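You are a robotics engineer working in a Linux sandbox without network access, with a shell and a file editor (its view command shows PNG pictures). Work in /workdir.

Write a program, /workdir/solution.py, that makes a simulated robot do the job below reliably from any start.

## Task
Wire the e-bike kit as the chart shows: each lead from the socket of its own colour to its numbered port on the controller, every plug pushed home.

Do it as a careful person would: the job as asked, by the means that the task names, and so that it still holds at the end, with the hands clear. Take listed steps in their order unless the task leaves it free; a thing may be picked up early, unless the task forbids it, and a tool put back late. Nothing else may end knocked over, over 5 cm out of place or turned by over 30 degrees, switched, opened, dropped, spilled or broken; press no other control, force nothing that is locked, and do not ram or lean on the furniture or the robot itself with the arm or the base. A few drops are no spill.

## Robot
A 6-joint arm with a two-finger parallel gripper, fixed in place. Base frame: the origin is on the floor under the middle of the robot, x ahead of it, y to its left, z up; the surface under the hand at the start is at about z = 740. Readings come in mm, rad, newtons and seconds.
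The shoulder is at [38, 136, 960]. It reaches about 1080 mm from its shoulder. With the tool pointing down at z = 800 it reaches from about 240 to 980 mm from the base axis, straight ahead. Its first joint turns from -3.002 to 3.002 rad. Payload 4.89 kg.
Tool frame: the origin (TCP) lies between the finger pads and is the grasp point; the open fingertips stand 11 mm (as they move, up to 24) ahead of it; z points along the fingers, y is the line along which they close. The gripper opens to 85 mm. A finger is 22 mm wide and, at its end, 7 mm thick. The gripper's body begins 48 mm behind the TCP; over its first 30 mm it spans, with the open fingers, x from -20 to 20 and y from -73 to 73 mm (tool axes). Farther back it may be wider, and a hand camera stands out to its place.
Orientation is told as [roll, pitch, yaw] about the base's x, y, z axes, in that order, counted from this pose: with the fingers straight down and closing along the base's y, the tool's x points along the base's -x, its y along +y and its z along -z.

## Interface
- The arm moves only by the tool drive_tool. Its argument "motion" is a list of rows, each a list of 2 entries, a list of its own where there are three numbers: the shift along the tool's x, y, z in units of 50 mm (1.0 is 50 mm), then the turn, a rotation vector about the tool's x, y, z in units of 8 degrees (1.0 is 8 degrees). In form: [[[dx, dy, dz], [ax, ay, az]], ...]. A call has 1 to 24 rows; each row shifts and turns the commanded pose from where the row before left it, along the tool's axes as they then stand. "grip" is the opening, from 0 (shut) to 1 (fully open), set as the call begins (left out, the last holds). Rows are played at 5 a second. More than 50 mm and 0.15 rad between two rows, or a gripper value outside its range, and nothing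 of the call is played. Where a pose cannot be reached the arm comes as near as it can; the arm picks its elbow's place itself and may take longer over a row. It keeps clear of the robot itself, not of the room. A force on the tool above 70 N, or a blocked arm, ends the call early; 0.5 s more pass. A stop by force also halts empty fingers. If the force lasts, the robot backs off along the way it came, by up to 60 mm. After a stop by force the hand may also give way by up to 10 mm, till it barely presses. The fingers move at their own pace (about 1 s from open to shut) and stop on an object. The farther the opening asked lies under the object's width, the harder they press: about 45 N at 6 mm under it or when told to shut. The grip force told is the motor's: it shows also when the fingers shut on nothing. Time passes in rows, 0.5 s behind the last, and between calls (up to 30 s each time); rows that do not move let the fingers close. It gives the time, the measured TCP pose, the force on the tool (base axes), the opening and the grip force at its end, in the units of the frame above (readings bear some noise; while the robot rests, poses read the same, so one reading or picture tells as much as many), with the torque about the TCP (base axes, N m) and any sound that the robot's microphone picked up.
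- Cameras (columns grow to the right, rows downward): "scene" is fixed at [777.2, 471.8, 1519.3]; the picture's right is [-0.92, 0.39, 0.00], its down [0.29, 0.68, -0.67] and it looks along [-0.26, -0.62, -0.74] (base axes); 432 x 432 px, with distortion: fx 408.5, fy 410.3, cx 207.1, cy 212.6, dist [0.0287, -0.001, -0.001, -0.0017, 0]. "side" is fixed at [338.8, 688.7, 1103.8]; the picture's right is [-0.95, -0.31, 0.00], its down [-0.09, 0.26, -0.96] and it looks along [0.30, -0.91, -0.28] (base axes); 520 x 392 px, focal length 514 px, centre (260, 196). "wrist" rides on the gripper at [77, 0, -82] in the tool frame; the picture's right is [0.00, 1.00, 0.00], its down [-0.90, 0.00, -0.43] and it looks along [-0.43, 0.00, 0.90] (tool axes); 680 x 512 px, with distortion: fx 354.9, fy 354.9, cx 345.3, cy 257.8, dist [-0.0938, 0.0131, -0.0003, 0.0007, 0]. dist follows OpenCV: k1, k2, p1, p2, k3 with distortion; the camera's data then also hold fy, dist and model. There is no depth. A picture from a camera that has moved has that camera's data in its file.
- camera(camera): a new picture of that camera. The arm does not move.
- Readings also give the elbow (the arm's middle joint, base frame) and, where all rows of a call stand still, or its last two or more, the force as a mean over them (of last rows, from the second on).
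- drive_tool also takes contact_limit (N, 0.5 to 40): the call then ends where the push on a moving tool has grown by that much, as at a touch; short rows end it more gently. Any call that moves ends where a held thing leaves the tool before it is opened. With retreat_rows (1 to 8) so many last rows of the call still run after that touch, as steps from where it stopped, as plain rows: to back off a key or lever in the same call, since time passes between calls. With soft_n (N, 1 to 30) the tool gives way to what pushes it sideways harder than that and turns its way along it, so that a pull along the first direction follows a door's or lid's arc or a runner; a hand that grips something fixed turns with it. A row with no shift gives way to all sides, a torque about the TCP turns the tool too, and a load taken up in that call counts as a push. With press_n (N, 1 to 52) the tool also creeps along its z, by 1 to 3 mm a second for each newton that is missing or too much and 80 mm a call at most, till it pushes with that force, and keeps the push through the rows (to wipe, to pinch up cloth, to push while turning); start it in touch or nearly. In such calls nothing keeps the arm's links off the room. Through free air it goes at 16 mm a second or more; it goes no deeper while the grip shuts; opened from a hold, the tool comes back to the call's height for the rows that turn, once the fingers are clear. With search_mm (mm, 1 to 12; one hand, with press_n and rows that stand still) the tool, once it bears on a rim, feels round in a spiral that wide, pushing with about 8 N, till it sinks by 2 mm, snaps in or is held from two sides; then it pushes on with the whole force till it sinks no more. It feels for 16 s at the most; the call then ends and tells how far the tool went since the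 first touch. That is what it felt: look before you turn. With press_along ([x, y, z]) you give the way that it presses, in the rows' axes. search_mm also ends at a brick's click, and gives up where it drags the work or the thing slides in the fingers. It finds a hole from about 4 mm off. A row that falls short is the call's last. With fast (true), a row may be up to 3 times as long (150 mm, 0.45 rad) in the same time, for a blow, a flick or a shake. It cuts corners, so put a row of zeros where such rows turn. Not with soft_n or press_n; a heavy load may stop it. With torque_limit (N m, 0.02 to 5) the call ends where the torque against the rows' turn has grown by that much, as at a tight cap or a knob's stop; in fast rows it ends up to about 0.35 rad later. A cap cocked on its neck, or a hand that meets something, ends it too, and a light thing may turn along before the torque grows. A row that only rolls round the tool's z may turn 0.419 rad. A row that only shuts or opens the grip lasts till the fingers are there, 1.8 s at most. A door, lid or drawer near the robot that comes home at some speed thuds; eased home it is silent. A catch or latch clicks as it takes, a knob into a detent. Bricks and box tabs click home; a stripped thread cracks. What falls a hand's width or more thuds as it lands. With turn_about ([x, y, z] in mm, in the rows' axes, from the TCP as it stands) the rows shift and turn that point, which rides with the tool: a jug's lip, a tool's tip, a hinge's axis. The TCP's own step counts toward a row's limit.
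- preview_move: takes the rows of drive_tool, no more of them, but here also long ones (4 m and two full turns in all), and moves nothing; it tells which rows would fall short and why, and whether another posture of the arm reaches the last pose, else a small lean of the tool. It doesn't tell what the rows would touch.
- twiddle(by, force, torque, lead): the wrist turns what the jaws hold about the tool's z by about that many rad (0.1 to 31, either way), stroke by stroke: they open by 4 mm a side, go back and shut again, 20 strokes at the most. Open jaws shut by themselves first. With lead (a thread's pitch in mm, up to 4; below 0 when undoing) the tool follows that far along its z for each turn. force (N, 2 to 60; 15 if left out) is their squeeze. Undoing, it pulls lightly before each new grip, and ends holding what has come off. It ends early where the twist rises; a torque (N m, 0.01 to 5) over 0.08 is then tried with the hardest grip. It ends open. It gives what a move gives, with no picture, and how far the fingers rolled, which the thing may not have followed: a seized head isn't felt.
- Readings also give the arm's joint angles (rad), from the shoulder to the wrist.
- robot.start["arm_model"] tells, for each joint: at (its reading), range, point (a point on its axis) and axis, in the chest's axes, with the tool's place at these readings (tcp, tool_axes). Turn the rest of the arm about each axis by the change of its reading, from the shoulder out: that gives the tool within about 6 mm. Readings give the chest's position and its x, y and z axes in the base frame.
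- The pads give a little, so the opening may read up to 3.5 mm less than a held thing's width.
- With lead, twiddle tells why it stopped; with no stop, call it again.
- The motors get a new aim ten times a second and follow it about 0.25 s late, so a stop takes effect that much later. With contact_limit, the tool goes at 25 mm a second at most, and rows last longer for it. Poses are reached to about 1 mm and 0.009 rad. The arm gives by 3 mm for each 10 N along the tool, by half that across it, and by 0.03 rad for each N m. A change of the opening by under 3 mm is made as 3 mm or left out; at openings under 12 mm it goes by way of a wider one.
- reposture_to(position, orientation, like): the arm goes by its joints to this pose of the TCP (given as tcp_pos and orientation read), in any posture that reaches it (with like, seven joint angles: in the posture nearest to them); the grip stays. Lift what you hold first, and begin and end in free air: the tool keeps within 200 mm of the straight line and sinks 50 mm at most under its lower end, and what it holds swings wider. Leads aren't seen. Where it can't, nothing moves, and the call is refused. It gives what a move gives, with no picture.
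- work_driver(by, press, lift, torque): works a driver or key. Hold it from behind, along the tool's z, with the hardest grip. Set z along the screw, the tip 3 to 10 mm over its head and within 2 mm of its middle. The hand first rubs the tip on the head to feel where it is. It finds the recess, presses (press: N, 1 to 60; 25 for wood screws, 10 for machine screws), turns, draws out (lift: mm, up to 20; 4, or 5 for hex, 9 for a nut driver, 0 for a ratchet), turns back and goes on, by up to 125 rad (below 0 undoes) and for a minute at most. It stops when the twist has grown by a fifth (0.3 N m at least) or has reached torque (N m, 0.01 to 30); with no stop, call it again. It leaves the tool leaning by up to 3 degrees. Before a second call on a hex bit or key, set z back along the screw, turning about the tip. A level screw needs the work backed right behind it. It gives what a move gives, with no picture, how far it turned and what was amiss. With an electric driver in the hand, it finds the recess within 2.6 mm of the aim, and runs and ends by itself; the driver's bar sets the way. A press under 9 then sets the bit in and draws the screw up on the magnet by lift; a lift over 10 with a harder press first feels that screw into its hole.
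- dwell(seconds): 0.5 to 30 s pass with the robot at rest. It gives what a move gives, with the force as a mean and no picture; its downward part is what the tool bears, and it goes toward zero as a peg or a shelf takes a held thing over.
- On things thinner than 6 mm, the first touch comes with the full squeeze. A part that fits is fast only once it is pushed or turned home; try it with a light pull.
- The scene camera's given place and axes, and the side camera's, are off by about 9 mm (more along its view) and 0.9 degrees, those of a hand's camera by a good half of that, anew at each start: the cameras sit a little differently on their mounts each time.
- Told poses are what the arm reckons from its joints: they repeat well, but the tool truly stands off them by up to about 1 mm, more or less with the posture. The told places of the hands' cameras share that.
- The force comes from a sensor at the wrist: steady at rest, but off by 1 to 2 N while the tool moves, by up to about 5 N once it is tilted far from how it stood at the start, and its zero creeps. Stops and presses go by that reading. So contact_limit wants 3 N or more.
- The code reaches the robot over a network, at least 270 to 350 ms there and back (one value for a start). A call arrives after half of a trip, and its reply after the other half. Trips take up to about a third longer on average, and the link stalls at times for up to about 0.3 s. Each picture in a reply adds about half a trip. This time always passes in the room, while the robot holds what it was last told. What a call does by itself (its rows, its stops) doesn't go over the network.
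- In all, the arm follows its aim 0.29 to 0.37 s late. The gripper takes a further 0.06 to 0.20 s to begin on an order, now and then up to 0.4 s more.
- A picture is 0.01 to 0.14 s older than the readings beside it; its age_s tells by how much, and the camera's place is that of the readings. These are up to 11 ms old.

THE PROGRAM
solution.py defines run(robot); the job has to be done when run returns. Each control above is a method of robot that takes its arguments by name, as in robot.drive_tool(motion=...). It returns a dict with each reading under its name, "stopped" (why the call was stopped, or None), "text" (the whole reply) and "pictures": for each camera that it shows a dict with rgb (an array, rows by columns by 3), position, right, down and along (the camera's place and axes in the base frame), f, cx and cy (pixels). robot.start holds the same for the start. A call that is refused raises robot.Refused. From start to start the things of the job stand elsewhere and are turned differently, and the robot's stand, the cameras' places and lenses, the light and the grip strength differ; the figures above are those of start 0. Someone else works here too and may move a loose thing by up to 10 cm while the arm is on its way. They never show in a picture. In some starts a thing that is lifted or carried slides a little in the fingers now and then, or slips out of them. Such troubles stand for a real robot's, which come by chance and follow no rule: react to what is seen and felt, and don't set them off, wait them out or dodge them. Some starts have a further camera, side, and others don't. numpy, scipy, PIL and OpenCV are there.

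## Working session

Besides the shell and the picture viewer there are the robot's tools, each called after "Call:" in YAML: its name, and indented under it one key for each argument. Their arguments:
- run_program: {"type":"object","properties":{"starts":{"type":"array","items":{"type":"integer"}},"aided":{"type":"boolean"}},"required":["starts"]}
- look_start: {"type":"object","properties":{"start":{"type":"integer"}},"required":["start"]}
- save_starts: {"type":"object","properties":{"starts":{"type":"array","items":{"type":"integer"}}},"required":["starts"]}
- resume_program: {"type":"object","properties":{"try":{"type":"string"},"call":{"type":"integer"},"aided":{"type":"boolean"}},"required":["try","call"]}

Start 0 reads:
time: 0.0
tcp_pos: [399.8, 190.3, 1066.2]
orientation: [0.0, -0.002, 0.0]
wrist_force: [0.0, 0.0, 0.0]
moment: [0.0, 0.0, 0.0]
opening: 85.1
finger_force: 0.1
joint angles: [0.159, -0.291, 0.0, 2.014, 1.724, 1.571, 0.161]
elbow: [-62.0, -11.9, 1366.8]
chest position: [-0.0, -0.1, 959.9]
chest axes: [[1.0, 0.0, 0.0], [0.0, 1.0, 0.0], [0.0, 0.0, 1.0]]
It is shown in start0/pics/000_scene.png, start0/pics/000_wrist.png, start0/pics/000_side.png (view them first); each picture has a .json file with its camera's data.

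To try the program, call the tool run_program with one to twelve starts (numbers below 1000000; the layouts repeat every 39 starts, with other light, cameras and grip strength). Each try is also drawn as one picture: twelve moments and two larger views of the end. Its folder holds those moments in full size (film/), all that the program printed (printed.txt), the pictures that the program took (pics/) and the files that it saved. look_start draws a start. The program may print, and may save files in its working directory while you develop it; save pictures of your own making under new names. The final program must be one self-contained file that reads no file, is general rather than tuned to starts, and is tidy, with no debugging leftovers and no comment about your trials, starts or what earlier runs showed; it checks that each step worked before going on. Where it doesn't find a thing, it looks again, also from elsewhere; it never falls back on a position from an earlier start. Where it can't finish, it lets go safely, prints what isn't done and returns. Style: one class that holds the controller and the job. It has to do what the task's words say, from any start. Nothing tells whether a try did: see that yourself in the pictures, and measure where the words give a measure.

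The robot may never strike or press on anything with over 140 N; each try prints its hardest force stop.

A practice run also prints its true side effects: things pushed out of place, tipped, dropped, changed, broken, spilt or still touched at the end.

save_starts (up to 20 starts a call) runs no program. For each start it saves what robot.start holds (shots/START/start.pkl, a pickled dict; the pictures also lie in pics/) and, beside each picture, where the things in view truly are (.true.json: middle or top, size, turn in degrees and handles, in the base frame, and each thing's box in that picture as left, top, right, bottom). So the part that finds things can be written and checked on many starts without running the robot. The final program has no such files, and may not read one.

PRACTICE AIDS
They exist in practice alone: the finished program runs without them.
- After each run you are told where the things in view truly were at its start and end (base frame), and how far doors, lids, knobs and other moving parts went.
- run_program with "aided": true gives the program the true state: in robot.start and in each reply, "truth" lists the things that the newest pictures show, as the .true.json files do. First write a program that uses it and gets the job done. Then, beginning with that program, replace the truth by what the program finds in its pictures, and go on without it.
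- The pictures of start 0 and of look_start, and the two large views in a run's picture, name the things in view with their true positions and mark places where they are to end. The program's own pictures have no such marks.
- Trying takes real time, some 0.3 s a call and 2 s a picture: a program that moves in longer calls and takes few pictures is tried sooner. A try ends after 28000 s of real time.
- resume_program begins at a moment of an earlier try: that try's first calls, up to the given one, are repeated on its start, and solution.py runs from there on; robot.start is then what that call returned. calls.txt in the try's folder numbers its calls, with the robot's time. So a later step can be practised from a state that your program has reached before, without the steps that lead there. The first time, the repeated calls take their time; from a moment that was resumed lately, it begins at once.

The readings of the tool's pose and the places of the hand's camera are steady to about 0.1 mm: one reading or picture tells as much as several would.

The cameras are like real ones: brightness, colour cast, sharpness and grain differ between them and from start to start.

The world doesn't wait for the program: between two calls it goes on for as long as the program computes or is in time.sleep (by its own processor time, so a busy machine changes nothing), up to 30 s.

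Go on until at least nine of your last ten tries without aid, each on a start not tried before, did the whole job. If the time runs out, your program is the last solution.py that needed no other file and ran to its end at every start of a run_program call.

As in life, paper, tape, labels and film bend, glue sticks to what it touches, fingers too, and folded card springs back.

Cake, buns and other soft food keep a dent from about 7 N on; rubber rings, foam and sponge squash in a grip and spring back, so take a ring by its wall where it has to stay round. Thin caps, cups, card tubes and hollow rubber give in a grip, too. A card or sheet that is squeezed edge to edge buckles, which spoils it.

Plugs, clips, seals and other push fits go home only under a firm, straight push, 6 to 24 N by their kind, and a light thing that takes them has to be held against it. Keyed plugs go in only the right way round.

```bash
cd /workdir; ls -laR . | head -50; for f in start0/pics/*.json; do echo $f; cat $f; echo; done; nproc; python3 -V
```

```text
.:
total 16
drwxr-xr-x  4 agent agent 4096 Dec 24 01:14 .
drwxr-xr-x 22 root  root  4096 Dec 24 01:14 ..
drwxr-xr-x  2 agent agent 4096 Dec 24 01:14 pics
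drwxr-xr-x  3 agent agent 4096 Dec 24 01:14 start0

./pics:
total 8
drwxr-xr-x 2 agent agent 4096 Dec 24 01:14 .
drwxr-xr-x 4 agent agent 4096 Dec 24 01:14 ..

./start0:
total 12
drwxr-xr-x 3 agent agent 4096 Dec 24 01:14 .
drwxr-xr-x 4 agent agent 4096 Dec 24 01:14 ..
drwxr-xr-x 2 agent agent 4096 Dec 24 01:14 pics

./start0/pics:
total 892
drwxr-xr-x 2 agent agent   4096 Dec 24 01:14 .
drwxr-xr-x 3 agent agent   4096 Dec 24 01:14 ..
-rw-r--r-- 1 agent agent    274 Jan  1  1970 000_scene.json
-rw-r--r-- 1 agent agent 262108 Jan  1  1970 000_scene.png
-rw-r--r-- 1 agent agent    196 Jan  1  1970 000_side.json
-rw-r--r-- 1 agent agent 261394 Jan  1  1970 000_side.png
-rw-r--r-- 1 agent agent    271 Jan  1  1970 000_wrist.json
-rw-r--r-- 1 agent agent 367421 Jan  1  1970 000_wrist.png
start0/pics/000_scene.json
{"position": [777.2, 471.8, 1519.3], "right": [-0.9206, 0.3904, 0.0], "down": [0.2903, 0.6845, -0.6687], "along": [-0.2611, -0.6156, -0.7435], "f": 408.5, "cx": 207.1, "cy": 212.6, "fy": 410.3, "dist": [0.0287, -0.001, -0.001, -0.0017, 0], "model": "radial", "age_s": 0.129}
start0/pics/000_side.json
{"position": [338.8, 688.7, 1103.8], "right": [-0.9506, -0.3105, 0.0], "down": [-0.0865, 0.2647, -0.9604], "along": [0.2982, -0.913, -0.2785], "f": 514.5, "cx": 260.0, "cy": 196.0, "age_s": 0.105}
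start0/pics/000_wrist.json
{"position": [323.1, 189.7, 1147.8], "right": [0.0005, 1.0, -0.0014], "down": [0.9018, 0.0002, 0.432], "along": [0.432, -0.0014, -0.9018], "f": 354.9, "cx": 345.3, "cy": 257.8, "fy": 354.9, "dist": [-0.0938, 0.0131, -0.0003, 0.0007, 0], "model": "radial", "age_s": 0.124}
2
Python 3.13.15
```

View /workdir/start0/pics/000_scene.png

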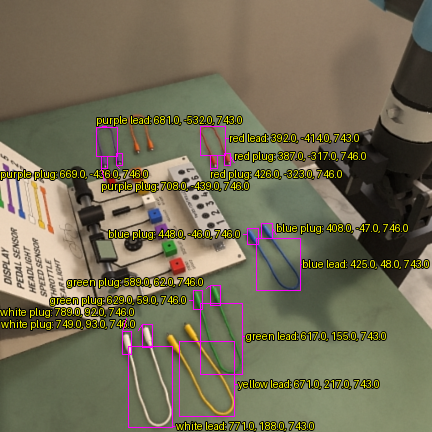

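View /workdir/start0/pics/000_wrist.png

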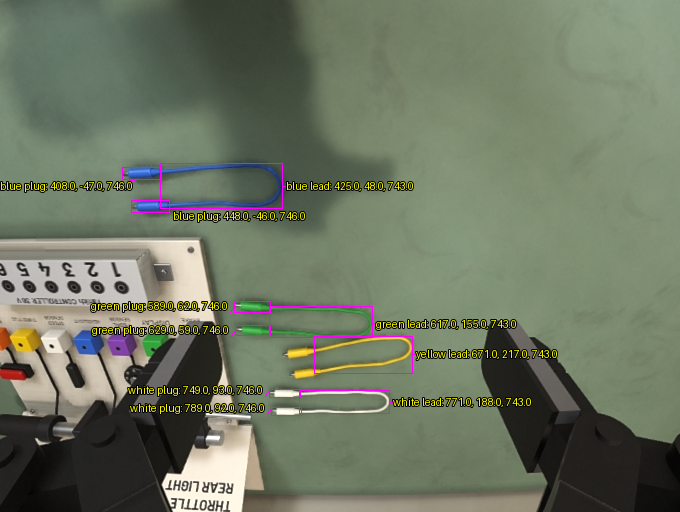

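View /workdir/start0/pics/000_side.png

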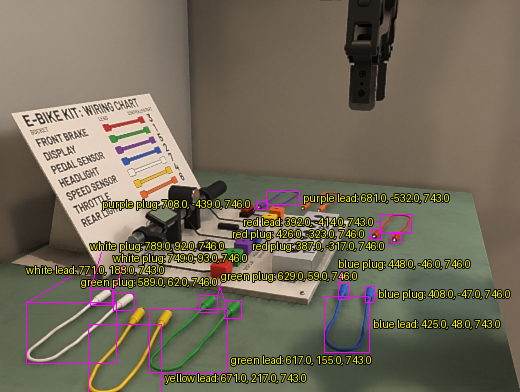

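Call:
save_starts:
  starts: [0,1,2,3,4,5,6,7,8,9,10,11,12,13,14,15,16,17,18,19]

```text
shots/0: start.pkl, pics/000_scene.true.json, pics/000_wrist.true.json, pics/000_side.true.json
shots/1: start.pkl, pics/000_scene.true.json, pics/000_wrist.true.json, pics/000_side.true.json
shots/2: start.pkl, pics/000_scene.true.json, pics/000_wrist.true.json, pics/000_side.true.json
shots/3: start.pkl, pics/000_scene.true.json, pics/000_wrist.true.json, pics/000_side.true.json
shots/4: start.pkl, pics/000_scene.true.json, pics/000_wrist.true.json, pics/000_side.true.json
shots/5: start.pkl, pics/000_scene.true.json, pics/000_wrist.true.json, pics/000_side.true.json
shots/6: start.pkl, pics/000_scene.true.json, pics/000_wrist.true.json, pics/000_side.true.json
shots/7: start.pkl, pics/000_scene.true.json, pics/000_wrist.true.json, pics/000_side.true.json
shots/8: start.pkl, pics/000_scene.true.json, pics/000_wrist.true.json, pics/000_side.true.json
shots/9: start.pkl, pics/000_scene.true.json, pics/000_wrist.true.json, pics/000_side.true.json
shots/10: start.pkl, pics/000_scene.true.json, pics/000_wrist.true.json, pics/000_side.true.json
shots/11: start.pkl, pics/000_scene.true.json, pics/000_wrist.true.json, pics/000_side.true.json
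shots/12: start.pkl, pics/000_scene.true.json, pics/000_wrist.true.json, pics/000_side.true.json
shots/13: start.pkl, pics/000_scene.true.json, pics/000_wrist.true.json, pics/000_side.true.json
shots/14: start.pkl, pics/000_scene.true.json, pics/000_wrist.true.json, pics/000_side.true.json
shots/15: start.pkl, pics/000_scene.true.json, pics/000_wrist.true.json, pics/000_side.true.json
shots/16: start.pkl, pics/000_scene.true.json, pics/000_wrist.true.json, pics/000_side.true.json
shots/17: start.pkl, pics/000_scene.true.json, pics/000_wrist.true.json, pics/000_side.true.json
shots/18: start.pkl, pics/000_scene.true.json, pics/000_wrist.true.json, pics/000_side.true.json
shots/19: start.pkl, pics/000_scene.true.json, pics/000_wrist.true.json, pics/000_side.true.json
```

```bash
cd /workdir; ls -R shots | head -40; ls pics | head; for f in shots/0/*.true.json shots/0/pics/*.true.json; do echo $f; cat $f; echo; done; pip list 2>/dev/null; free -g; fc-list | head -30
```

```text
shots:
0
1
10
11
12
13
14
15
16
17
18
19
2
3
4
5
6
7
8
9

shots/0:
pics
start.pkl

shots/0/pics:
000_scene.json
000_scene.png
000_scene.true.json
000_side.json
000_side.png
000_side.true.json
000_wrist.json
000_wrist.png
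000_wrist.true.json

shots/1:
pics
start.pkl
shots/0/*.true.json

shots/0/pics/000_scene.true.json
{"time_s": 0.0, "things": [{"name": "red lead", "centre": [392.0, -414.0, 743.0], "corners": [[370.0, -474.0, 742.0], [399.0, -476.0, 742.0], [423.0, -344.0, 746.0], [383.0, -338.0, 746.0]], "top_z": 746.0, "box": [200, 126, 225, 155]}, {"name": "red plug", "centre": [387.0, -317.0, 746.0], "size": [11.0, 11.0, 48.0], "yaw": -8.0, "tilt": 90, "foot_top_z": [740.0, 751.0], "box": [224, 153, 230, 165]}, {"name": "red plug", "centre": [426.0, -323.0, 746.0], "size": [11.0, 11.0, 48.0], "yaw": -8.0, "tilt": 90, "foot_top_z": [740.0, 751.0], "box": [210, 155, 217, 168]}, {"name": "green lead", "centre": [617.0, 155.0, 743.0], "corners": [[591.0, 84.0, 746.0], [630.0, 80.0, 746.0], [634.0, 216.0, 742.0], [605.0, 217.0, 742.0]], "top_z": 746.0, "box": [200, 303, 242, 374]}, {"name": "green plug", "centre": [589.0, 62.0, 746.0], "size": [11.0, 11.0, 48.0], "yaw": -4.0, "tilt": 90, "foot_top_z": [740.0, 751.0], "box": [210, 285, 220, 305]}, {"name": "green plug", "centre": [629.0, 59.0, 746.0], "size": [11.0, 11.0, 48.0], "yaw": -4.0, "tilt": 90, "foot_top_z": [740.0, 751.0], "box": [193, 290, 202, 309]}, {"name": "purple lead", "centre": [681.0, -532.0, 743.0], "corners": [[657.0, -586.0, 742.0], [691.0, -591.0, 742.0], [707.0, -461.0, 746.0], [667.0, -458.0, 746.0]], "top_z": 746.0, "box": [96, 127, 117, 156]}, {"name": "purple plug", "centre": [669.0, -436.0, 746.0], "size": [11.0, 11.0, 48.0], "yaw": -4.0, "tilt": 90, "foot_top_z": [740.0, 751.0], "box": [116, 153, 122, 165]}, {"name": "purple plug", "centre": [708.0, -439.0, 746.0], "size": [11.0, 11.0, 48.0], "yaw": -4.0, "tilt": 90, "foot_top_z": [740.0, 751.0], "box": [101, 156, 107, 168]}, {"name": "blue lead", "centre": [425.0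, 48.0, 743.0], "corners": [[409.0, 105.0, 742.0], [407.0, -26.0, 746.0], [447.0, -24.0, 746.0], [442.0, 104.0, 742.0]], "top_z": 746.0, "box": [256, 238, 300, 290]}, {"name": "blue plug", "centre": [408.0, -47.0, 746.0], "size": [11.0, 11.0, 48.0], "yaw": 2.0, "tilt": 90, "foot_top_z": [740.0, 751.0], "box": [261, 223, 272, 238]}, {"name": "blue plug", "centre": [448.0, -46.0, 746.0], "size": [11.0, 11.0, 48.0], "yaw": 2.0, "tilt": 90, "foot_top_z": [740.0, 751.0], "box": [247, 228, 258, 244]}, {"name": "white lead", "centre": [771.0, 188.0, 743.0], "corners": [[756.0, 248.0, 742.0], [750.0, 115.0, 746.0], [789.0, 113.0, 746.0], [785.0, 250.0, 742.0]], "top_z": 746.0, "box": [128, 346, 172, 427]}, {"name": "white plug", "centre": [749.0, 93.0, 746.0], "size": [11.0, 11.0, 48.0], "yaw": -1.0, "tilt": 90, "foot_top_z": [740.0, 751.0], "box": [142, 324, 152, 347]}, {"name": "white plug", "centre": [789.0, 92.0, 746.0], "size": [11.0, 11.0, 48.0], "yaw": -1.0, "tilt": 90, "foot_top_z": [740.0, 751.0], "box": [122, 331, 131, 354]}, {"name": "yellow lead", "centre": [671.0, 217.0, 743.0], "corners": [[649.0, 275.0, 742.0], [664.0, 141.0, 746.0], [703.0, 148.0, 746.0], [675.0, 278.0, 742.0]], "top_z": 746.0, "box": [179, 341, 234, 416]}]}
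shots/0/pics/000_side.true.json
{"time_s": 0.0, "things": [{"name": "red lead", "centre": [392.0, -414.0, 743.0], "corners": [[370.0, -474.0, 742.0], [399.0, -476.0, 742.0], [423.0, -344.0, 746.0], [383.0, -338.0, 746.0]], "top_z": 746.0, "box": [380, 214, 411, 233]}, {"name": "red plug", "centre": [387.0, -317.0, 746.0], "size": [11.0, 11.0, 48.0], "yaw": -8.0, "tilt": 90, "foot_top_z": [740.0, 751.0], "box": [391, 232, 400, 242]}, {"name": "red plug", "centre": [426.0, -323.0, 746.0], "size": [11.0, 11.0, 48.0], "yaw": -8.0, "tilt": 90, "foot_top_z": [740.0, 751.0], "box": [371, 229, 381, 239]}, {"name": "green lead", "centre": [617.0, 155.0, 743.0], "corners": [[591.0, 84.0, 746.0], [630.0, 80.0, 746.0], [634.0, 216.0, 742.0], [605.0, 217.0, 742.0]], "top_z": 746.0, "box": [149, 309, 227, 372]}, {"name": "green plug", "centre": [589.0, 62.0, 746.0], "size": [11.0, 11.0, 48.0], "yaw": -4.0, "tilt": 90, "foot_top_z": [740.0, 751.0], "box": [224, 300, 241, 318]}, {"name": "green plug", "centre": [629.0, 59.0, 746.0], "size": [11.0, 11.0, 48.0], "yaw": -4.0, "tilt": 90, "foot_top_z": [740.0, 751.0], "box": [199, 295, 217, 312]}, {"name": "purple lead", "centre": [681.0, -532.0, 743.0], "corners": [[657.0, -586.0, 742.0], [691.0, -591.0, 742.0], [707.0, -461.0, 746.0], [667.0, -458.0, 746.0]], "top_z": 746.0, "box": [266, 191, 299, 204]}, {"name": "purple plug", "centre": [669.0, -436.0, 746.0], "size": [11.0, 11.0, 48.0], "yaw": -4.0, "tilt": 90, "foot_top_z": [740.0, 751.0]}, {"name": "purple plug", "centre": [708.0, -439.0, 746.0], "size": [11.0, 11.0, 48.0], "yaw": -4.0, "tilt": 90, "foot_top_z": [740.0, 751.0], "box": [257, 201, 267, 209]}, {"name": "blue lead", "centre": [425.0, 48.0, 743.0], "corners": [[409.0, 105.0, 742.0], [407.0, -26.0, 746.0], [447.0, -24.0, 746.0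], [442.0, 104.0, 742.0]], "top_z": 746.0, "box": [324, 296, 369, 352]}, {"name": "blue plug", "centre": [408.0, -47.0, 746.0], "size": [11.0, 11.0, 48.0], "yaw": 2.0, "tilt": 90, "foot_top_z": [740.0, 751.0], "box": [365, 286, 374, 302]}, {"name": "blue plug", "centre": [448.0, -46.0, 746.0], "size": [11.0, 11.0, 48.0], "yaw": 2.0, "tilt": 90, "foot_top_z": [740.0, 751.0], "box": [338, 283, 348, 299]}, {"name": "white lead", "centre": [771.0, 188.0, 743.0], "corners": [[756.0, 248.0, 742.0], [750.0, 115.0, 746.0], [789.0, 113.0, 746.0], [785.0, 250.0, 742.0]], "top_z": 746.0, "box": [26, 302, 116, 363]}, {"name": "white plug", "centre": [749.0, 93.0, 746.0], "size": [11.0, 11.0, 48.0], "yaw": -1.0, "tilt": 90, "foot_top_z": [740.0, 751.0], "box": [113, 293, 134, 310]}, {"name": "white plug", "centre": [789.0, 92.0, 746.0], "size": [11.0, 11.0, 48.0], "yaw": -1.0, "tilt": 90, "foot_top_z": [740.0, 751.0], "box": [90, 289, 112, 305]}, {"name": "yellow lead", "centre": [671.0, 217.0, 743.0], "corners": [[649.0, 275.0, 742.0], [664.0, 141.0, 746.0], [703.0, 148.0, 746.0], [675.0, 278.0, 742.0]], "top_z": 746.0, "box": [88, 324, 161, 392]}]}
shots/0/pics/000_wrist.true.json
{"time_s": 0.0, "things": [{"name": "red lead", "centre": [392.0, -414.0, 743.0], "corners": [[370.0, -474.0, 742.0], [399.0, -476.0, 742.0], [423.0, -344.0, 746.0], [383.0, -338.0, 746.0]], "top_z": 746.0}, {"name": "red plug", "centre": [387.0, -317.0, 746.0], "size": [11.0, 11.0, 48.0], "yaw": -8.0, "tilt": 90, "foot_top_z": [740.0, 751.0]}, {"name": "red plug", "centre": [426.0, -323.0, 746.0], "size": [11.0, 11.0, 48.0], "yaw": -8.0, "tilt": 90, "foot_top_z": [740.0, 751.0]}, {"name": "green lead", "centre": [617.0, 155.0, 743.0], "corners": [[591.0, 84.0, 746.0], [630.0, 80.0, 746.0], [634.0, 216.0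, 742.0], [605.0, 217.0, 742.0]], "top_z": 746.0, "box": [269, 306, 372, 337]}, {"name": "green plug", "centre": [589.0, 62.0, 746.0], "size": [11.0, 11.0, 48.0], "yaw": -4.0, "tilt": 90, "foot_top_z": [740.0, 751.0], "box": [234, 301, 270, 312]}, {"name": "green plug", "centre": [629.0, 59.0, 746.0], "size": [11.0, 11.0, 48.0], "yaw": -4.0, "tilt": 90, "foot_top_z": [740.0, 751.0], "box": [235, 325, 270, 335]}, {"name": "purple lead", "centre": [681.0, -532.0, 743.0], "corners": [[657.0, -586.0, 742.0], [691.0, -591.0, 742.0], [707.0, -461.0, 746.0], [667.0, -458.0, 746.0]], "top_z": 746.0}, {"name": "purple plug", "centre": [669.0, -436.0, 746.0], "size": [11.0, 11.0, 48.0], "yaw": -4.0, "tilt": 90, "foot_top_z": [740.0, 751.0]}, {"name": "purple plug", "centre": [708.0, -439.0, 746.0], "size": [11.0, 11.0, 48.0], "yaw": -4.0, "tilt": 90, "foot_top_z": [740.0, 751.0]}, {"name": "blue lead", "centre": [425.0, 48.0, 743.0], "corners": [[409.0, 105.0, 742.0], [407.0, -26.0, 746.0], [447.0, -24.0, 746.0], [442.0, 104.0, 742.0]], "top_z": 746.0, "box": [160, 163, 282, 208]}, {"name": "blue plug", "centre": [408.0, -47.0, 746.0], "size": [11.0, 11.0, 48.0], "yaw": 2.0, "tilt": 90, "foot_top_z": [740.0, 751.0], "box": [122, 167, 161, 179]}, {"name": "blue plug", "centre": [448.0, -46.0, 746.0], "size": [11.0, 11.0, 48.0], "yaw": 2.0, "tilt": 90, "foot_top_z": [740.0, 751.0], "box": [131, 200, 169, 212]}, {"name": "white lead", "centre": [771.0, 188.0, 743.0], "corners": [[756.0, 248.0, 742.0], [750.0, 115.0, 746.0], [789.0, 113.0, 746.0], [785.0, 250.0, 742.0]], "top_z": 746.0, "box": [299, 390, 389, 413]}, {"name": "white plug", "centre": [749.0, 93.0, 746.0], "size": [11.0, 11.0, 48.0], "yaw": -1.0, "tilt": 90, "foot_top_z": [740.0, 751.0], "box": [269, 389, 300, 397]}, {"name":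 "white plug", "centre": [789.0, 92.0, 746.0], "size": [11.0, 11.0, 48.0], "yaw": -1.0, "tilt": 90, "foot_top_z": [740.0, 751.0], "box": [271, 407, 301, 415]}, {"name": "yellow lead", "centre": [671.0, 217.0, 743.0], "corners": [[649.0, 275.0, 742.0], [664.0, 141.0, 746.0], [703.0, 148.0, 746.0], [675.0, 278.0, 742.0]], "top_z": 746.0, "box": [314, 336, 412, 373]}]}
               total        used        free      shared  buff/cache   available
Mem:               3           0           3           0           0           3
Swap:              0           0           0cat: 'shots/0/*.true.json': No such file or directory
bash: fc-list: command not found
```

Call:
save_starts:
  starts: [20,21,22,23,24,25,26,27,28,29,30,31,32,33,34,35,36,37,38]

```text
shots/20: start.pkl, pics/000_scene.true.json, pics/000_wrist.true.json, pics/000_side.true.json
shots/21: start.pkl, pics/000_scene.true.json, pics/000_wrist.true.json, pics/000_side.true.json
shots/22: start.pkl, pics/000_scene.true.json, pics/000_wrist.true.json, pics/000_side.true.json
shots/23: start.pkl, pics/000_scene.true.json, pics/000_wrist.true.json, pics/000_side.true.json
shots/24: start.pkl, pics/000_scene.true.json, pics/000_wrist.true.json, pics/000_side.true.json
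shots/25: start.pkl, pics/000_scene.true.json, pics/000_wrist.true.json, pics/000_side.true.json
shots/26: start.pkl, pics/000_scene.true.json, pics/000_wrist.true.json, pics/000_side.true.json
shots/27: start.pkl, pics/000_scene.true.json, pics/000_wrist.true.json, pics/000_side.true.json
shots/28: start.pkl, pics/000_scene.true.json, pics/000_wrist.true.json, pics/000_side.true.json
shots/29: start.pkl, pics/000_scene.true.json, pics/000_wrist.true.json, pics/000_side.true.json
shots/30: start.pkl, pics/000_scene.true.json, pics/000_wrist.true.json, pics/000_side.true.json
shots/31: start.pkl, pics/000_scene.true.json, pics/000_wrist.true.json, pics/000_side.true.json
shots/32: start.pkl, pics/000_scene.true.json, pics/000_wrist.true.json, pics/000_side.true.json
shots/33: start.pkl, pics/000_scene.true.json, pics/000_wrist.true.json, pics/000_side.true.json
shots/34: start.pkl, pics/000_scene.true.json, pics/000_wrist.true.json, pics/000_side.true.json
shots/35: start.pkl, pics/000_scene.true.json, pics/000_wrist.true.json, pics/000_side.true.json
shots/36: start.pkl, pics/000_scene.true.json, pics/000_wrist.true.json, pics/000_side.true.json
shots/37: start.pkl, pics/000_scene.true.json, pics/000_wrist.true.json, pics/000_side.true.json
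shots/38: start.pkl, pics/000_scene.true.json, pics/000_wrist.true.json, pics/000_side.true.json
```

View /workdir/dev/m.png

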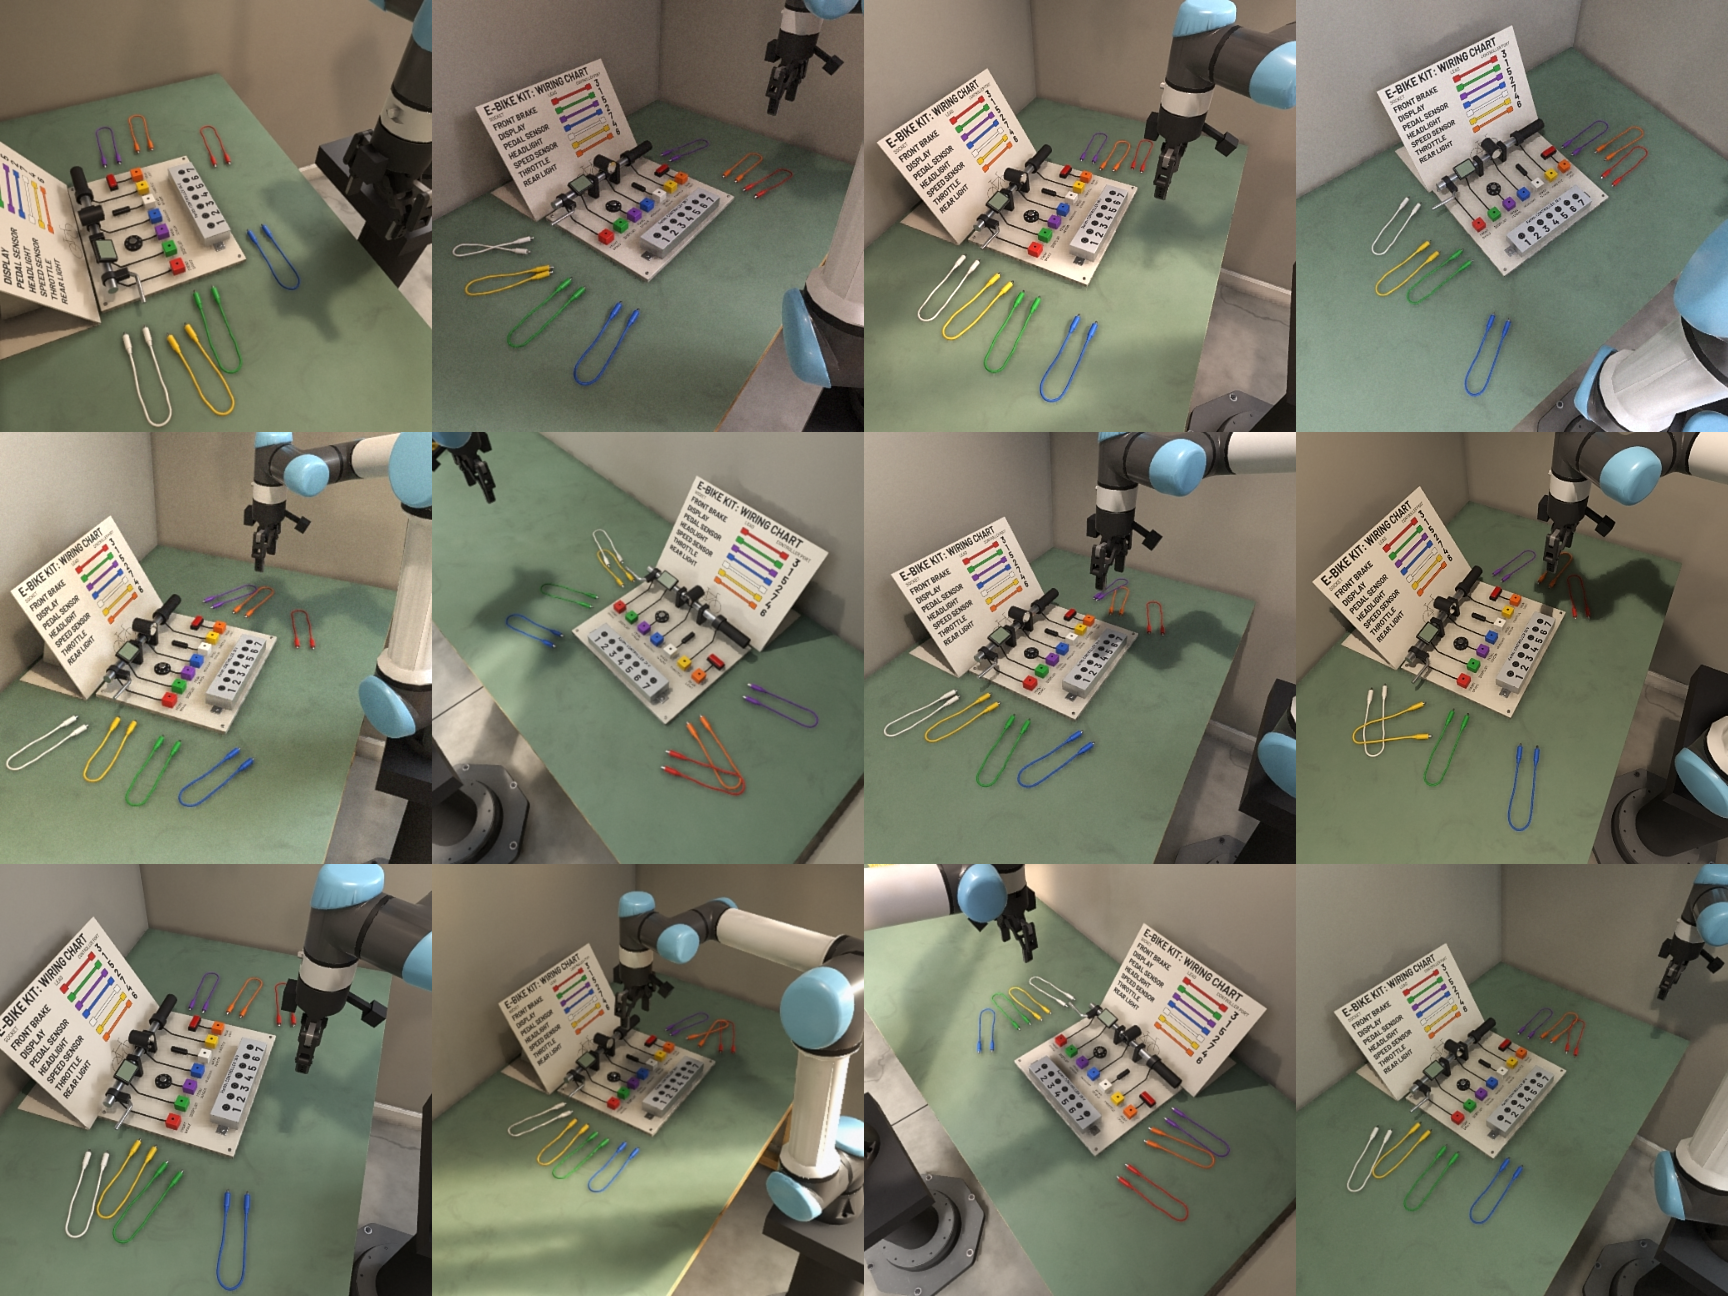

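```bash
cd /workdir; cat > dev/m.py <<'E'
import pickle, numpy as np, cv2, sys
for n,rng in enumerate([range(12,24),range(24,39)]):
    ims=[]
    for i in rng:
        s=pickle.load(open(f'shots/{i}/start.pkl','rb'))
        ims.append(cv2.resize(s['pictures']['scene']['rgb'],(432,432)))
    c=len(ims)//3
    m=np.vstack([np.hstack(ims[i*c:i*c+c]) for i in range(3)])
    cv2.imwrite(f'dev/m{n}.png',m[...,::-1])
for i in range(39):
    s=pickle.load(open(f'shots/{i}/start.pkl','rb'))
    w=s['pictures']['wrist']
    print(i,s['tcp_pos'],s['orientation'],s['chest position'],s['joint angles'],list(s['pictures']),w['rgb'].shape,w['f'],w['cx'],w['cy'],np.round(w['position']-s['tcp_pos'],1),w['along'],w.get('dist'))
E
python3 dev/m.py
```

```text
0 [399.8, 190.3, 1066.2] [0.0, -0.002, 0.0] [-0.0, -0.1, 959.9] [0.159, -0.291, 0.0, 2.014, 1.724, 1.571, 0.161] ['scene', 'wrist', 'side'] (512, 680, 3) 354.9 345.3 257.8 [-76.7  -0.6  81.6] [ 0.432  -0.0014 -0.9018] [-0.0938  0.0131 -0.0003  0.0007  0.    ]
1 [476.2, -380.9, 1033.9] [0.0, 0.0, 0.0] [-0.1, 0.1, 960.1] [-0.981, 0.164, 0.0, 1.672, 1.838, 1.571, -0.981] ['scene', 'wrist', 'side'] (512, 680, 3) 354.9 345.3 257.8 [-76.5  -0.3  81.9] [ 0.4304  0.     -0.9026] [-0.0938  0.0131 -0.0003  0.0007  0.    ]
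2 [478.9, -46.0, 1019.8] [-0.002, 0.0, 0.002] [-0.0, -0.0, 960.1] [-0.433, -0.176, 0.0, 2.049, 1.874, 1.573, -0.435] ['scene', 'wrist', 'side'] (512, 680, 3) 354.9 345.3 257.8 [-76.9  -0.4  81.6] [ 4.305e-01  1.000e-04 -9.026e-01] [-0.0938  0.0131 -0.0003  0.0007  0.    ]
3 [333.1, -463.6, 1040.9] [0.0, 0.0, 0.0] [-0.1, 0.1, 960.2] [-1.29, 0.099, 0.0, 1.728, 1.829, 1.571, -1.292] ['scene', 'wrist', 'side'] (512, 680, 3) 354.9 345.3 257.8 [-76.2  -0.7  80.1] [ 4.296e-01 -6.000e-04 -9.030e-01] [-0.0938  0.0131 -0.0003  0.0007  0.    ]
4 [523.2, -227.6, 1000.6] [-0.002, 0.0, 0.002] [-0.1, 0.1, 959.9] [-0.719, 0.077, 0.0, 1.862, 1.941, 1.573, -0.721] ['scene', 'wrist', 'side'] (512, 680, 3) 354.9 345.3 257.8 [-77.3   0.7  82.1] [ 0.4311 -0.0013 -0.9023] [-0.0938  0.0131 -0.0003  0.0007  0.    ]
5 [574.8, 231.4, 1064.3] [0.0, 0.0, 0.0] [0.1, 0.0, 959.9] [0.183, 0.15, 0.0, 1.611, 1.761, 1.571, 0.183] ['scene', 'wrist', 'side'] (512, 680, 3) 354.9 345.3 257.8 [-76.7   0.5  81.7] [ 4.304e-01 -3.000e-04 -9.027e-01] [-0.0938  0.0131 -0.0003  0.0007  0.    ]
6 [551.0, -56.0, 1046.6] [0.0, 0.0, 0.0] [-0.0, -0.0, 959.9] [-0.389, -0.01, 0.0, 1.829, 1.819, 1.571, -0.387] ['scene', 'wrist', 'side'] (512, 680, 3) 354.9 345.3 257.8 [-76.7  -0.7  81.7] [ 4.299e-01  7.000e-04 -9.029e-01] [-0.0938  0.0131 -0.0003  0.0007  0.    ]
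7 [555.5, -161.7, 1048.1] [0.0, 0.0, 0.0] [0.1, -0.3, 959.9] [-0.576, 0.054, 0.0, 1.759, 1.815, 1.571, -0.576] ['scene', 'wrist', 'side'] (512, 680, 3) 354.9 345.3 257.8 [-77.2  -0.4  81.5] [ 0.4306 -0.     -0.9025] [-0.0938  0.0131 -0.0003  0.0007  0.    ]
8 [442.7, -30.2, 1033.7] [-0.002, -0.002, 0.002] [0.1, 0.1, 959.9] [-0.435, -0.29, 0.0, 2.096, 1.808, 1.571, -0.436] ['scene', 'wrist', 'side'] (512, 680, 3) 354.9 345.3 257.8 [-77.3   0.7  81.7] [ 0.4314 -0.0015 -0.9022] [-0.0938  0.0131 -0.0003  0.0007  0.    ]
9 [614.5, -18.5, 1097.2] [0.0, 0.0, 0.0] [-0.1, 0.1, 960.1] [-0.278, 0.115, 0.0, 1.567, 1.681, 1.571, -0.278] ['scene', 'wrist', 'side'] (512, 680, 3) 354.9 345.3 257.8 [-76.8   0.2  81.5] [ 4.306e-01  9.000e-04 -9.026e-01] [-0.0938  0.0131 -0.0003  0.0007  0.    ]
10 [621.4, 46.5, 1097.0] [0.0, 0.002, 0.0] [-0.1, 0.1, 959.9] [-0.157, 0.136, 0.0, 1.541, 1.677, 1.571, -0.157] ['scene', 'wrist', 'side'] (512, 680, 3) 354.9 345.3 257.8 [-77.   -0.5  81.8] [ 4.299e-01  2.000e-04 -9.029e-01] [-0.0938  0.0131 -0.0003  0.0007  0.    ]
11 [435.1, -436.4, 1005.0] [0.0, 0.0, 0.002] [-0.1, -0.0, 960.0] [-1.096, 0.211, 0.0, 1.693, 1.904, 1.571, -1.096] ['scene', 'wrist', 'side'] (512, 680, 3) 354.9 345.3 257.8 [-76.7  -0.4  81.7] [ 4.292e-01  1.000e-04 -9.033e-01] [-0.0938  0.0131 -0.0003  0.0007  0.    ]
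12 [539.3, 152.7, 1002.2] [0.004, 0.0, 0.002] [-0.0, -0.0, 959.9] [0.037, 0.044, 0.0, 1.894, 1.937, 1.567, 0.037] ['scene', 'wrist', 'side'] (512, 680, 3) 354.9 345.3 257.8 [-76.5   0.   81.5] [ 0.4296  0.0028 -0.903 ] [-0.0938  0.0131 -0.0003  0.0007  0.    ]
13 [549.6, 254.7, 1063.5] [0.0, 0.0, 0.0] [0.1, 0.1, 960.0] [0.236, 0.12, 0.0, 1.646, 1.766, 1.571, 0.234] ['scene', 'wrist', 'side'] (512, 680, 3) 354.9 345.3 257.8 [-77.6  -0.1  81.7] [ 4.287e-01  2.000e-04 -9.035e-01] [-0.0938  0.0131 -0.0003  0.0007  0.    ]
14 [501.0, 302.3, 1046.9] [0.0, -0.002, 0.0] [-0.1, 0.0, 960.0] [0.347, 0.087, 0.0, 1.728, 1.815, 1.571, 0.347] ['scene', 'wrist', 'side'] (512, 680, 3) 354.9 345.3 257.8 [-77.1   0.4  81.8] [ 4.323e-01  6.000e-04 -9.017e-01] [-0.0938  0.0131 -0.0003  0.0007  0.    ]
15 [531.2, 145.4, 1067.1] [0.0, 0.0, 0.0] [0.0, 0.2, 960.0] [0.024, -0.023, 0.0, 1.789, 1.765, 1.571, 0.024] ['scene', 'wrist', 'side'] (512, 680, 3) 354.9 345.3 257.8 [-76.6  -0.7  81.7] [ 4.305e-01 -1.000e-04 -9.026e-01] [-0.0938  0.0131 -0.0003  0.0007  0.    ]
16 [427.5, 292.9, 1074.8] [0.0, 0.0, 0.0] [-0.0, 0.0, 960.0] [0.384, -0.086, 0.0, 1.826, 1.742, 1.571, 0.384] ['scene', 'wrist', 'side'] (512, 680, 3) 354.9 345.3 257.8 [-76.8  -0.4  81.8] [ 4.309e-01 -6.000e-04 -9.024e-01] [-0.0938  0.0131 -0.0003  0.0007  0.    ]
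17 [416.1, 329.2, 1005.2] [0.0, 0.0, 0.0] [0.2, 0.1, 959.9] [0.466, -0.002, 0.0, 1.932, 1.93, 1.571, 0.466] ['scene', 'wrist', 'side'] (512, 680, 3) 354.9 345.3 257.8 [-77.1   0.5  82. ] [ 0.4288  0.0017 -0.9035] [-0.0938  0.0131 -0.0003  0.0007  0.    ]
18 [511.5, -146.1, 1047.4] [0.0, 0.0, 0.0] [0.1, 0.2, 959.9] [-0.6, -0.058, 0.0, 1.873, 1.813, 1.571, -0.599] ['scene', 'wrist', 'side'] (512, 680, 3) 354.9 345.3 257.8 [-76.8  -0.5  82.1] [ 4.291e-01  8.000e-04 -9.032e-01] [-0.0938  0.0131 -0.0003  0.0007  0.    ]
19 [427.4, -67.7, 1047.6] [0.0, 0.0, 0.004] [0.1, 0.1, 960.0] [-0.55, -0.326, 0.0, 2.084, 1.758, 1.571, -0.552] ['scene', 'wrist', 'side'] (512, 680, 3) 354.9 345.3 257.8 [-77.3   0.   81.9] [ 0.4282  0.0019 -0.9037] [-0.0938  0.0131 -0.0003  0.0007  0.    ]
20 [432.3, 181.6, 1026.2] [0.0, 0.002, 0.0] [-0.0, -0.1, 960.1] [0.126, -0.201, 0.0, 2.051, 1.85, 1.571, 0.126] ['scene', 'wrist', 'side'] (512, 680, 3) 354.9 345.3 257.8 [-76.7  -0.4  81.6] [ 4.297e-01  5.000e-04 -9.030e-01] [-0.0938  0.0131 -0.0003  0.0007  0.    ]
21 [535.2, 169.8, 1079.3] [0.0, 0.0, -0.002] [-0.0, -0.1, 959.9] [0.075, -0.002, 0.0, 1.735, 1.733, 1.571, 0.075] ['scene', 'wrist', 'side'] (512, 680, 3) 354.9 345.3 257.8 [-77.5   0.6  81.9] [ 4.297e-01  1.000e-04 -9.030e-01] [-0.0938  0.0131 -0.0003  0.0007  0.    ]
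22 [572.0, 119.4, 1097.9] [0.0, 0.0, 0.0] [-0.2, -0.0, 959.9] [-0.03, 0.044, 0.0, 1.641, 1.686, 1.571, -0.03] ['scene', 'wrist', 'side'] (512, 680, 3) 354.9 345.3 257.8 [-77.3   0.   81.8] [ 4.297e-01  4.000e-04 -9.030e-01] [-0.0938  0.0131 -0.0003  0.0007  0.    ]
23 [517.4, -151.6, 1062.0] [0.0, 0.0, 0.0] [-0.2, 0.1, 960.0] [-0.602, -0.049, 0.0, 1.826, 1.777, 1.571, -0.602] ['scene', 'wrist', 'side'] (512, 680, 3) 354.9 345.3 257.8 [-77.   -0.7  81.8] [ 0.4302  0.     -0.9028] [-0.0938  0.0131 -0.0003  0.0007  0.    ]
24 [480.1, -307.4, 1092.9] [0.0, -0.002, 0.002] [0.1, 0.1, 959.9] [-0.894, 0.033, 0.0, 1.665, 1.698, 1.569, -0.894] ['scene', 'wrist', 'side'] (512, 680, 3) 354.9 345.3 257.8 [-76.9   0.5  81.7] [ 0.4314  0.0019 -0.9022] [-0.0938  0.0131 -0.0003  0.0007  0.    ]
25 [405.8, -281.0, 1061.8] [0.0, 0.0, 0.002] [-0.2, -0.0, 960.1] [-0.988, -0.141, 0.0, 1.909, 1.768, 1.571, -0.99] ['scene', 'wrist', 'side'] (512, 680, 3) 354.9 345.3 257.8 [-77.6  -0.3  81.9] [ 4.305e-01  8.000e-04 -9.025e-01] [-0.0938  0.0131 -0.0003  0.0007  0.    ]
26 [397.5, -393.0, 1069.5] [0.0, 0.0, 0.001] [0.1, -0.1, 960.2] [-1.122, 0.037, 0.0, 1.723, 1.759, 1.571, -1.124] ['scene', 'wrist', 'side'] (512, 680, 3) 354.9 345.3 257.8 [-76.8  -0.6  81.8] [ 4.299e-01  2.000e-04 -9.029e-01] [-0.0938  0.0131 -0.0003  0.0007  0.    ]
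27 [418.9, -355.9, 1105.7] [0.002, 0.0, 0.002] [0.1, 0.0, 960.2] [-1.051, -0.007, 0.0, 1.672, 1.665, 1.571, -1.051] ['scene', 'wrist', 'side'] (512, 680, 3) 354.9 345.3 257.8 [-76.5  -0.6  81.8] [ 0.4298  0.0033 -0.9029] [-0.0938  0.0131 -0.0003  0.0007  0.    ]
28 [540.6, 147.2, 1012.5] [0.002, 0.002, 0.0] [0.0, -0.1, 960.0] [0.026, 0.035, 0.0, 1.874, 1.908, 1.569, 0.026] ['scene', 'wrist', 'side'] (512, 680, 3) 354.9 345.3 257.8 [-77.5  -0.1  81.8] [ 0.4287  0.0011 -0.9034] [-0.0938  0.0131 -0.0003  0.0007  0.    ]
29 [523.1, 202.1, 1088.5] [0.0, -0.002, -0.003] [-0.0, -0.1, 960.2] [0.143, -0.003, 0.0, 1.714, 1.712, 1.573, 0.147] ['scene', 'wrist', 'side'] (512, 680, 3) 354.9 345.3 257.8 [-76.6   0.1  81.6] [ 0.4328 -0.0022 -0.9015] [-0.0938  0.0131 -0.0003  0.0007  0.    ]
30 [358.4, 335.4, 1008.7] [0.0, 0.0, -0.002] [-0.1, -0.0, 959.8] [0.539, -0.096, 0.0, 2.011, 1.915, 1.571, 0.541] ['scene', 'wrist', 'side'] (512, 680, 3) 354.9 345.3 257.8 [-77.3   0.3  81.8] [ 4.299e-01  6.000e-04 -9.029e-01] [-0.0938  0.0131 -0.0003  0.0007  0.    ]
31 [527.9, 25.8, 1077.8] [0.0, -0.002, 0.0] [0.3, 0.1, 959.9] [-0.236, -0.091, 0.0, 1.824, 1.733, 1.571, -0.236] ['scene', 'wrist', 'side'] (512, 680, 3) 354.9 345.3 257.8 [-76.6   0.3  81.7] [ 0.4314  0.001  -0.9022] [-0.0938  0.0131 -0.0003  0.0007  0.    ]
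32 [596.8, 167.2, 1077.8] [0.0, 0.0, 0.002] [0.0, -0.1, 959.9] [0.061, 0.14, 0.0, 1.588, 1.728, 1.571, 0.059] ['scene', 'wrist', 'side'] (512, 680, 3) 354.9 345.3 257.8 [-76.2  -0.2  81.7] [ 0.4295  0.001  -0.9031] [-0.0938  0.0131 -0.0003  0.0007  0.    ]
33 [370.3, 239.6, 1107.4] [0.0, -0.004, 0.002] [0.0, 0.1, 960.1] [0.309, -0.295, 0.0, 1.911, 1.618, 1.571, 0.307] ['scene', 'wrist', 'side'] (512, 680, 3) 354.9 345.3 257.8 [-76.7  -0.5  81.6] [ 4.327e-01 -1.000e-04 -9.016e-01] [-0.0938  0.0131 -0.0003  0.0007  0.    ]
34 [356.8, -452.9, 1029.2] [0.0, 0.0, 0.002] [0.0, 0.0, 960.0] [-1.241, 0.115, 0.0, 1.742, 1.857, 1.571, -1.241] ['scene', 'wrist', 'side'] (512, 680, 3) 354.9 345.3 257.8 [-76.7   0.7  81.5] [ 4.303e-01 -2.000e-04 -9.027e-01] [-0.0938  0.0131 -0.0003  0.0007  0.    ]
35 [401.1, -205.5, 1075.3] [-0.002, 0.003, 0.0] [-0.1, 0.0, 960.0] [-0.883, -0.269, 0.0, 1.974, 1.703, 1.574, -0.883] ['scene', 'wrist', 'side'] (512, 680, 3) 354.9 345.3 257.8 [-76.6   0.6  81.9] [ 4.287e-01 -4.000e-04 -9.035e-01] [-0.0938  0.0131 -0.0003  0.0007  0.    ]
36 [425.3, 211.0, 1006.4] [0.0, 0.0, 0.0] [-0.1, -0.1, 960.0] [0.201, -0.164, 0.0, 2.075, 1.911, 1.571, 0.201] ['scene', 'wrist', 'side'] (512, 680, 3) 354.9 345.3 257.8 [-76.3   0.2  81.7] [ 0.4311 -0.0012 -0.9023] [-0.0938  0.0131 -0.0003  0.0007  0.    ]
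37 [556.1, 148.2, 1037.8] [0.0, 0.0, 0.0] [0.1, 0.0, 960.1] [0.028, 0.052, 0.0, 1.787, 1.841, 1.571, 0.028] ['scene', 'wrist', 'side'] (512, 680, 3) 354.9 345.3 257.8 [-76.2   0.2  81.9] [ 0.4298  0.0026 -0.903 ] [-0.0938  0.0131 -0.0003  0.0007  0.    ]
38 [600.9, 19.6, 1038.4] [0.0, 0.0, 0.0] [-0.1, 0.2, 959.9] [-0.215, 0.108, 0.0, 1.726, 1.834, 1.571, -0.215] ['scene', 'wrist', 'side'] (512, 680, 3) 354.9 345.3 257.8 [-76.2  -0.1  81.8] [ 4.299e-01  8.000e-04 -9.028e-01] [-0.0938  0.0131 -0.0003  0.0007  0.    ]
```

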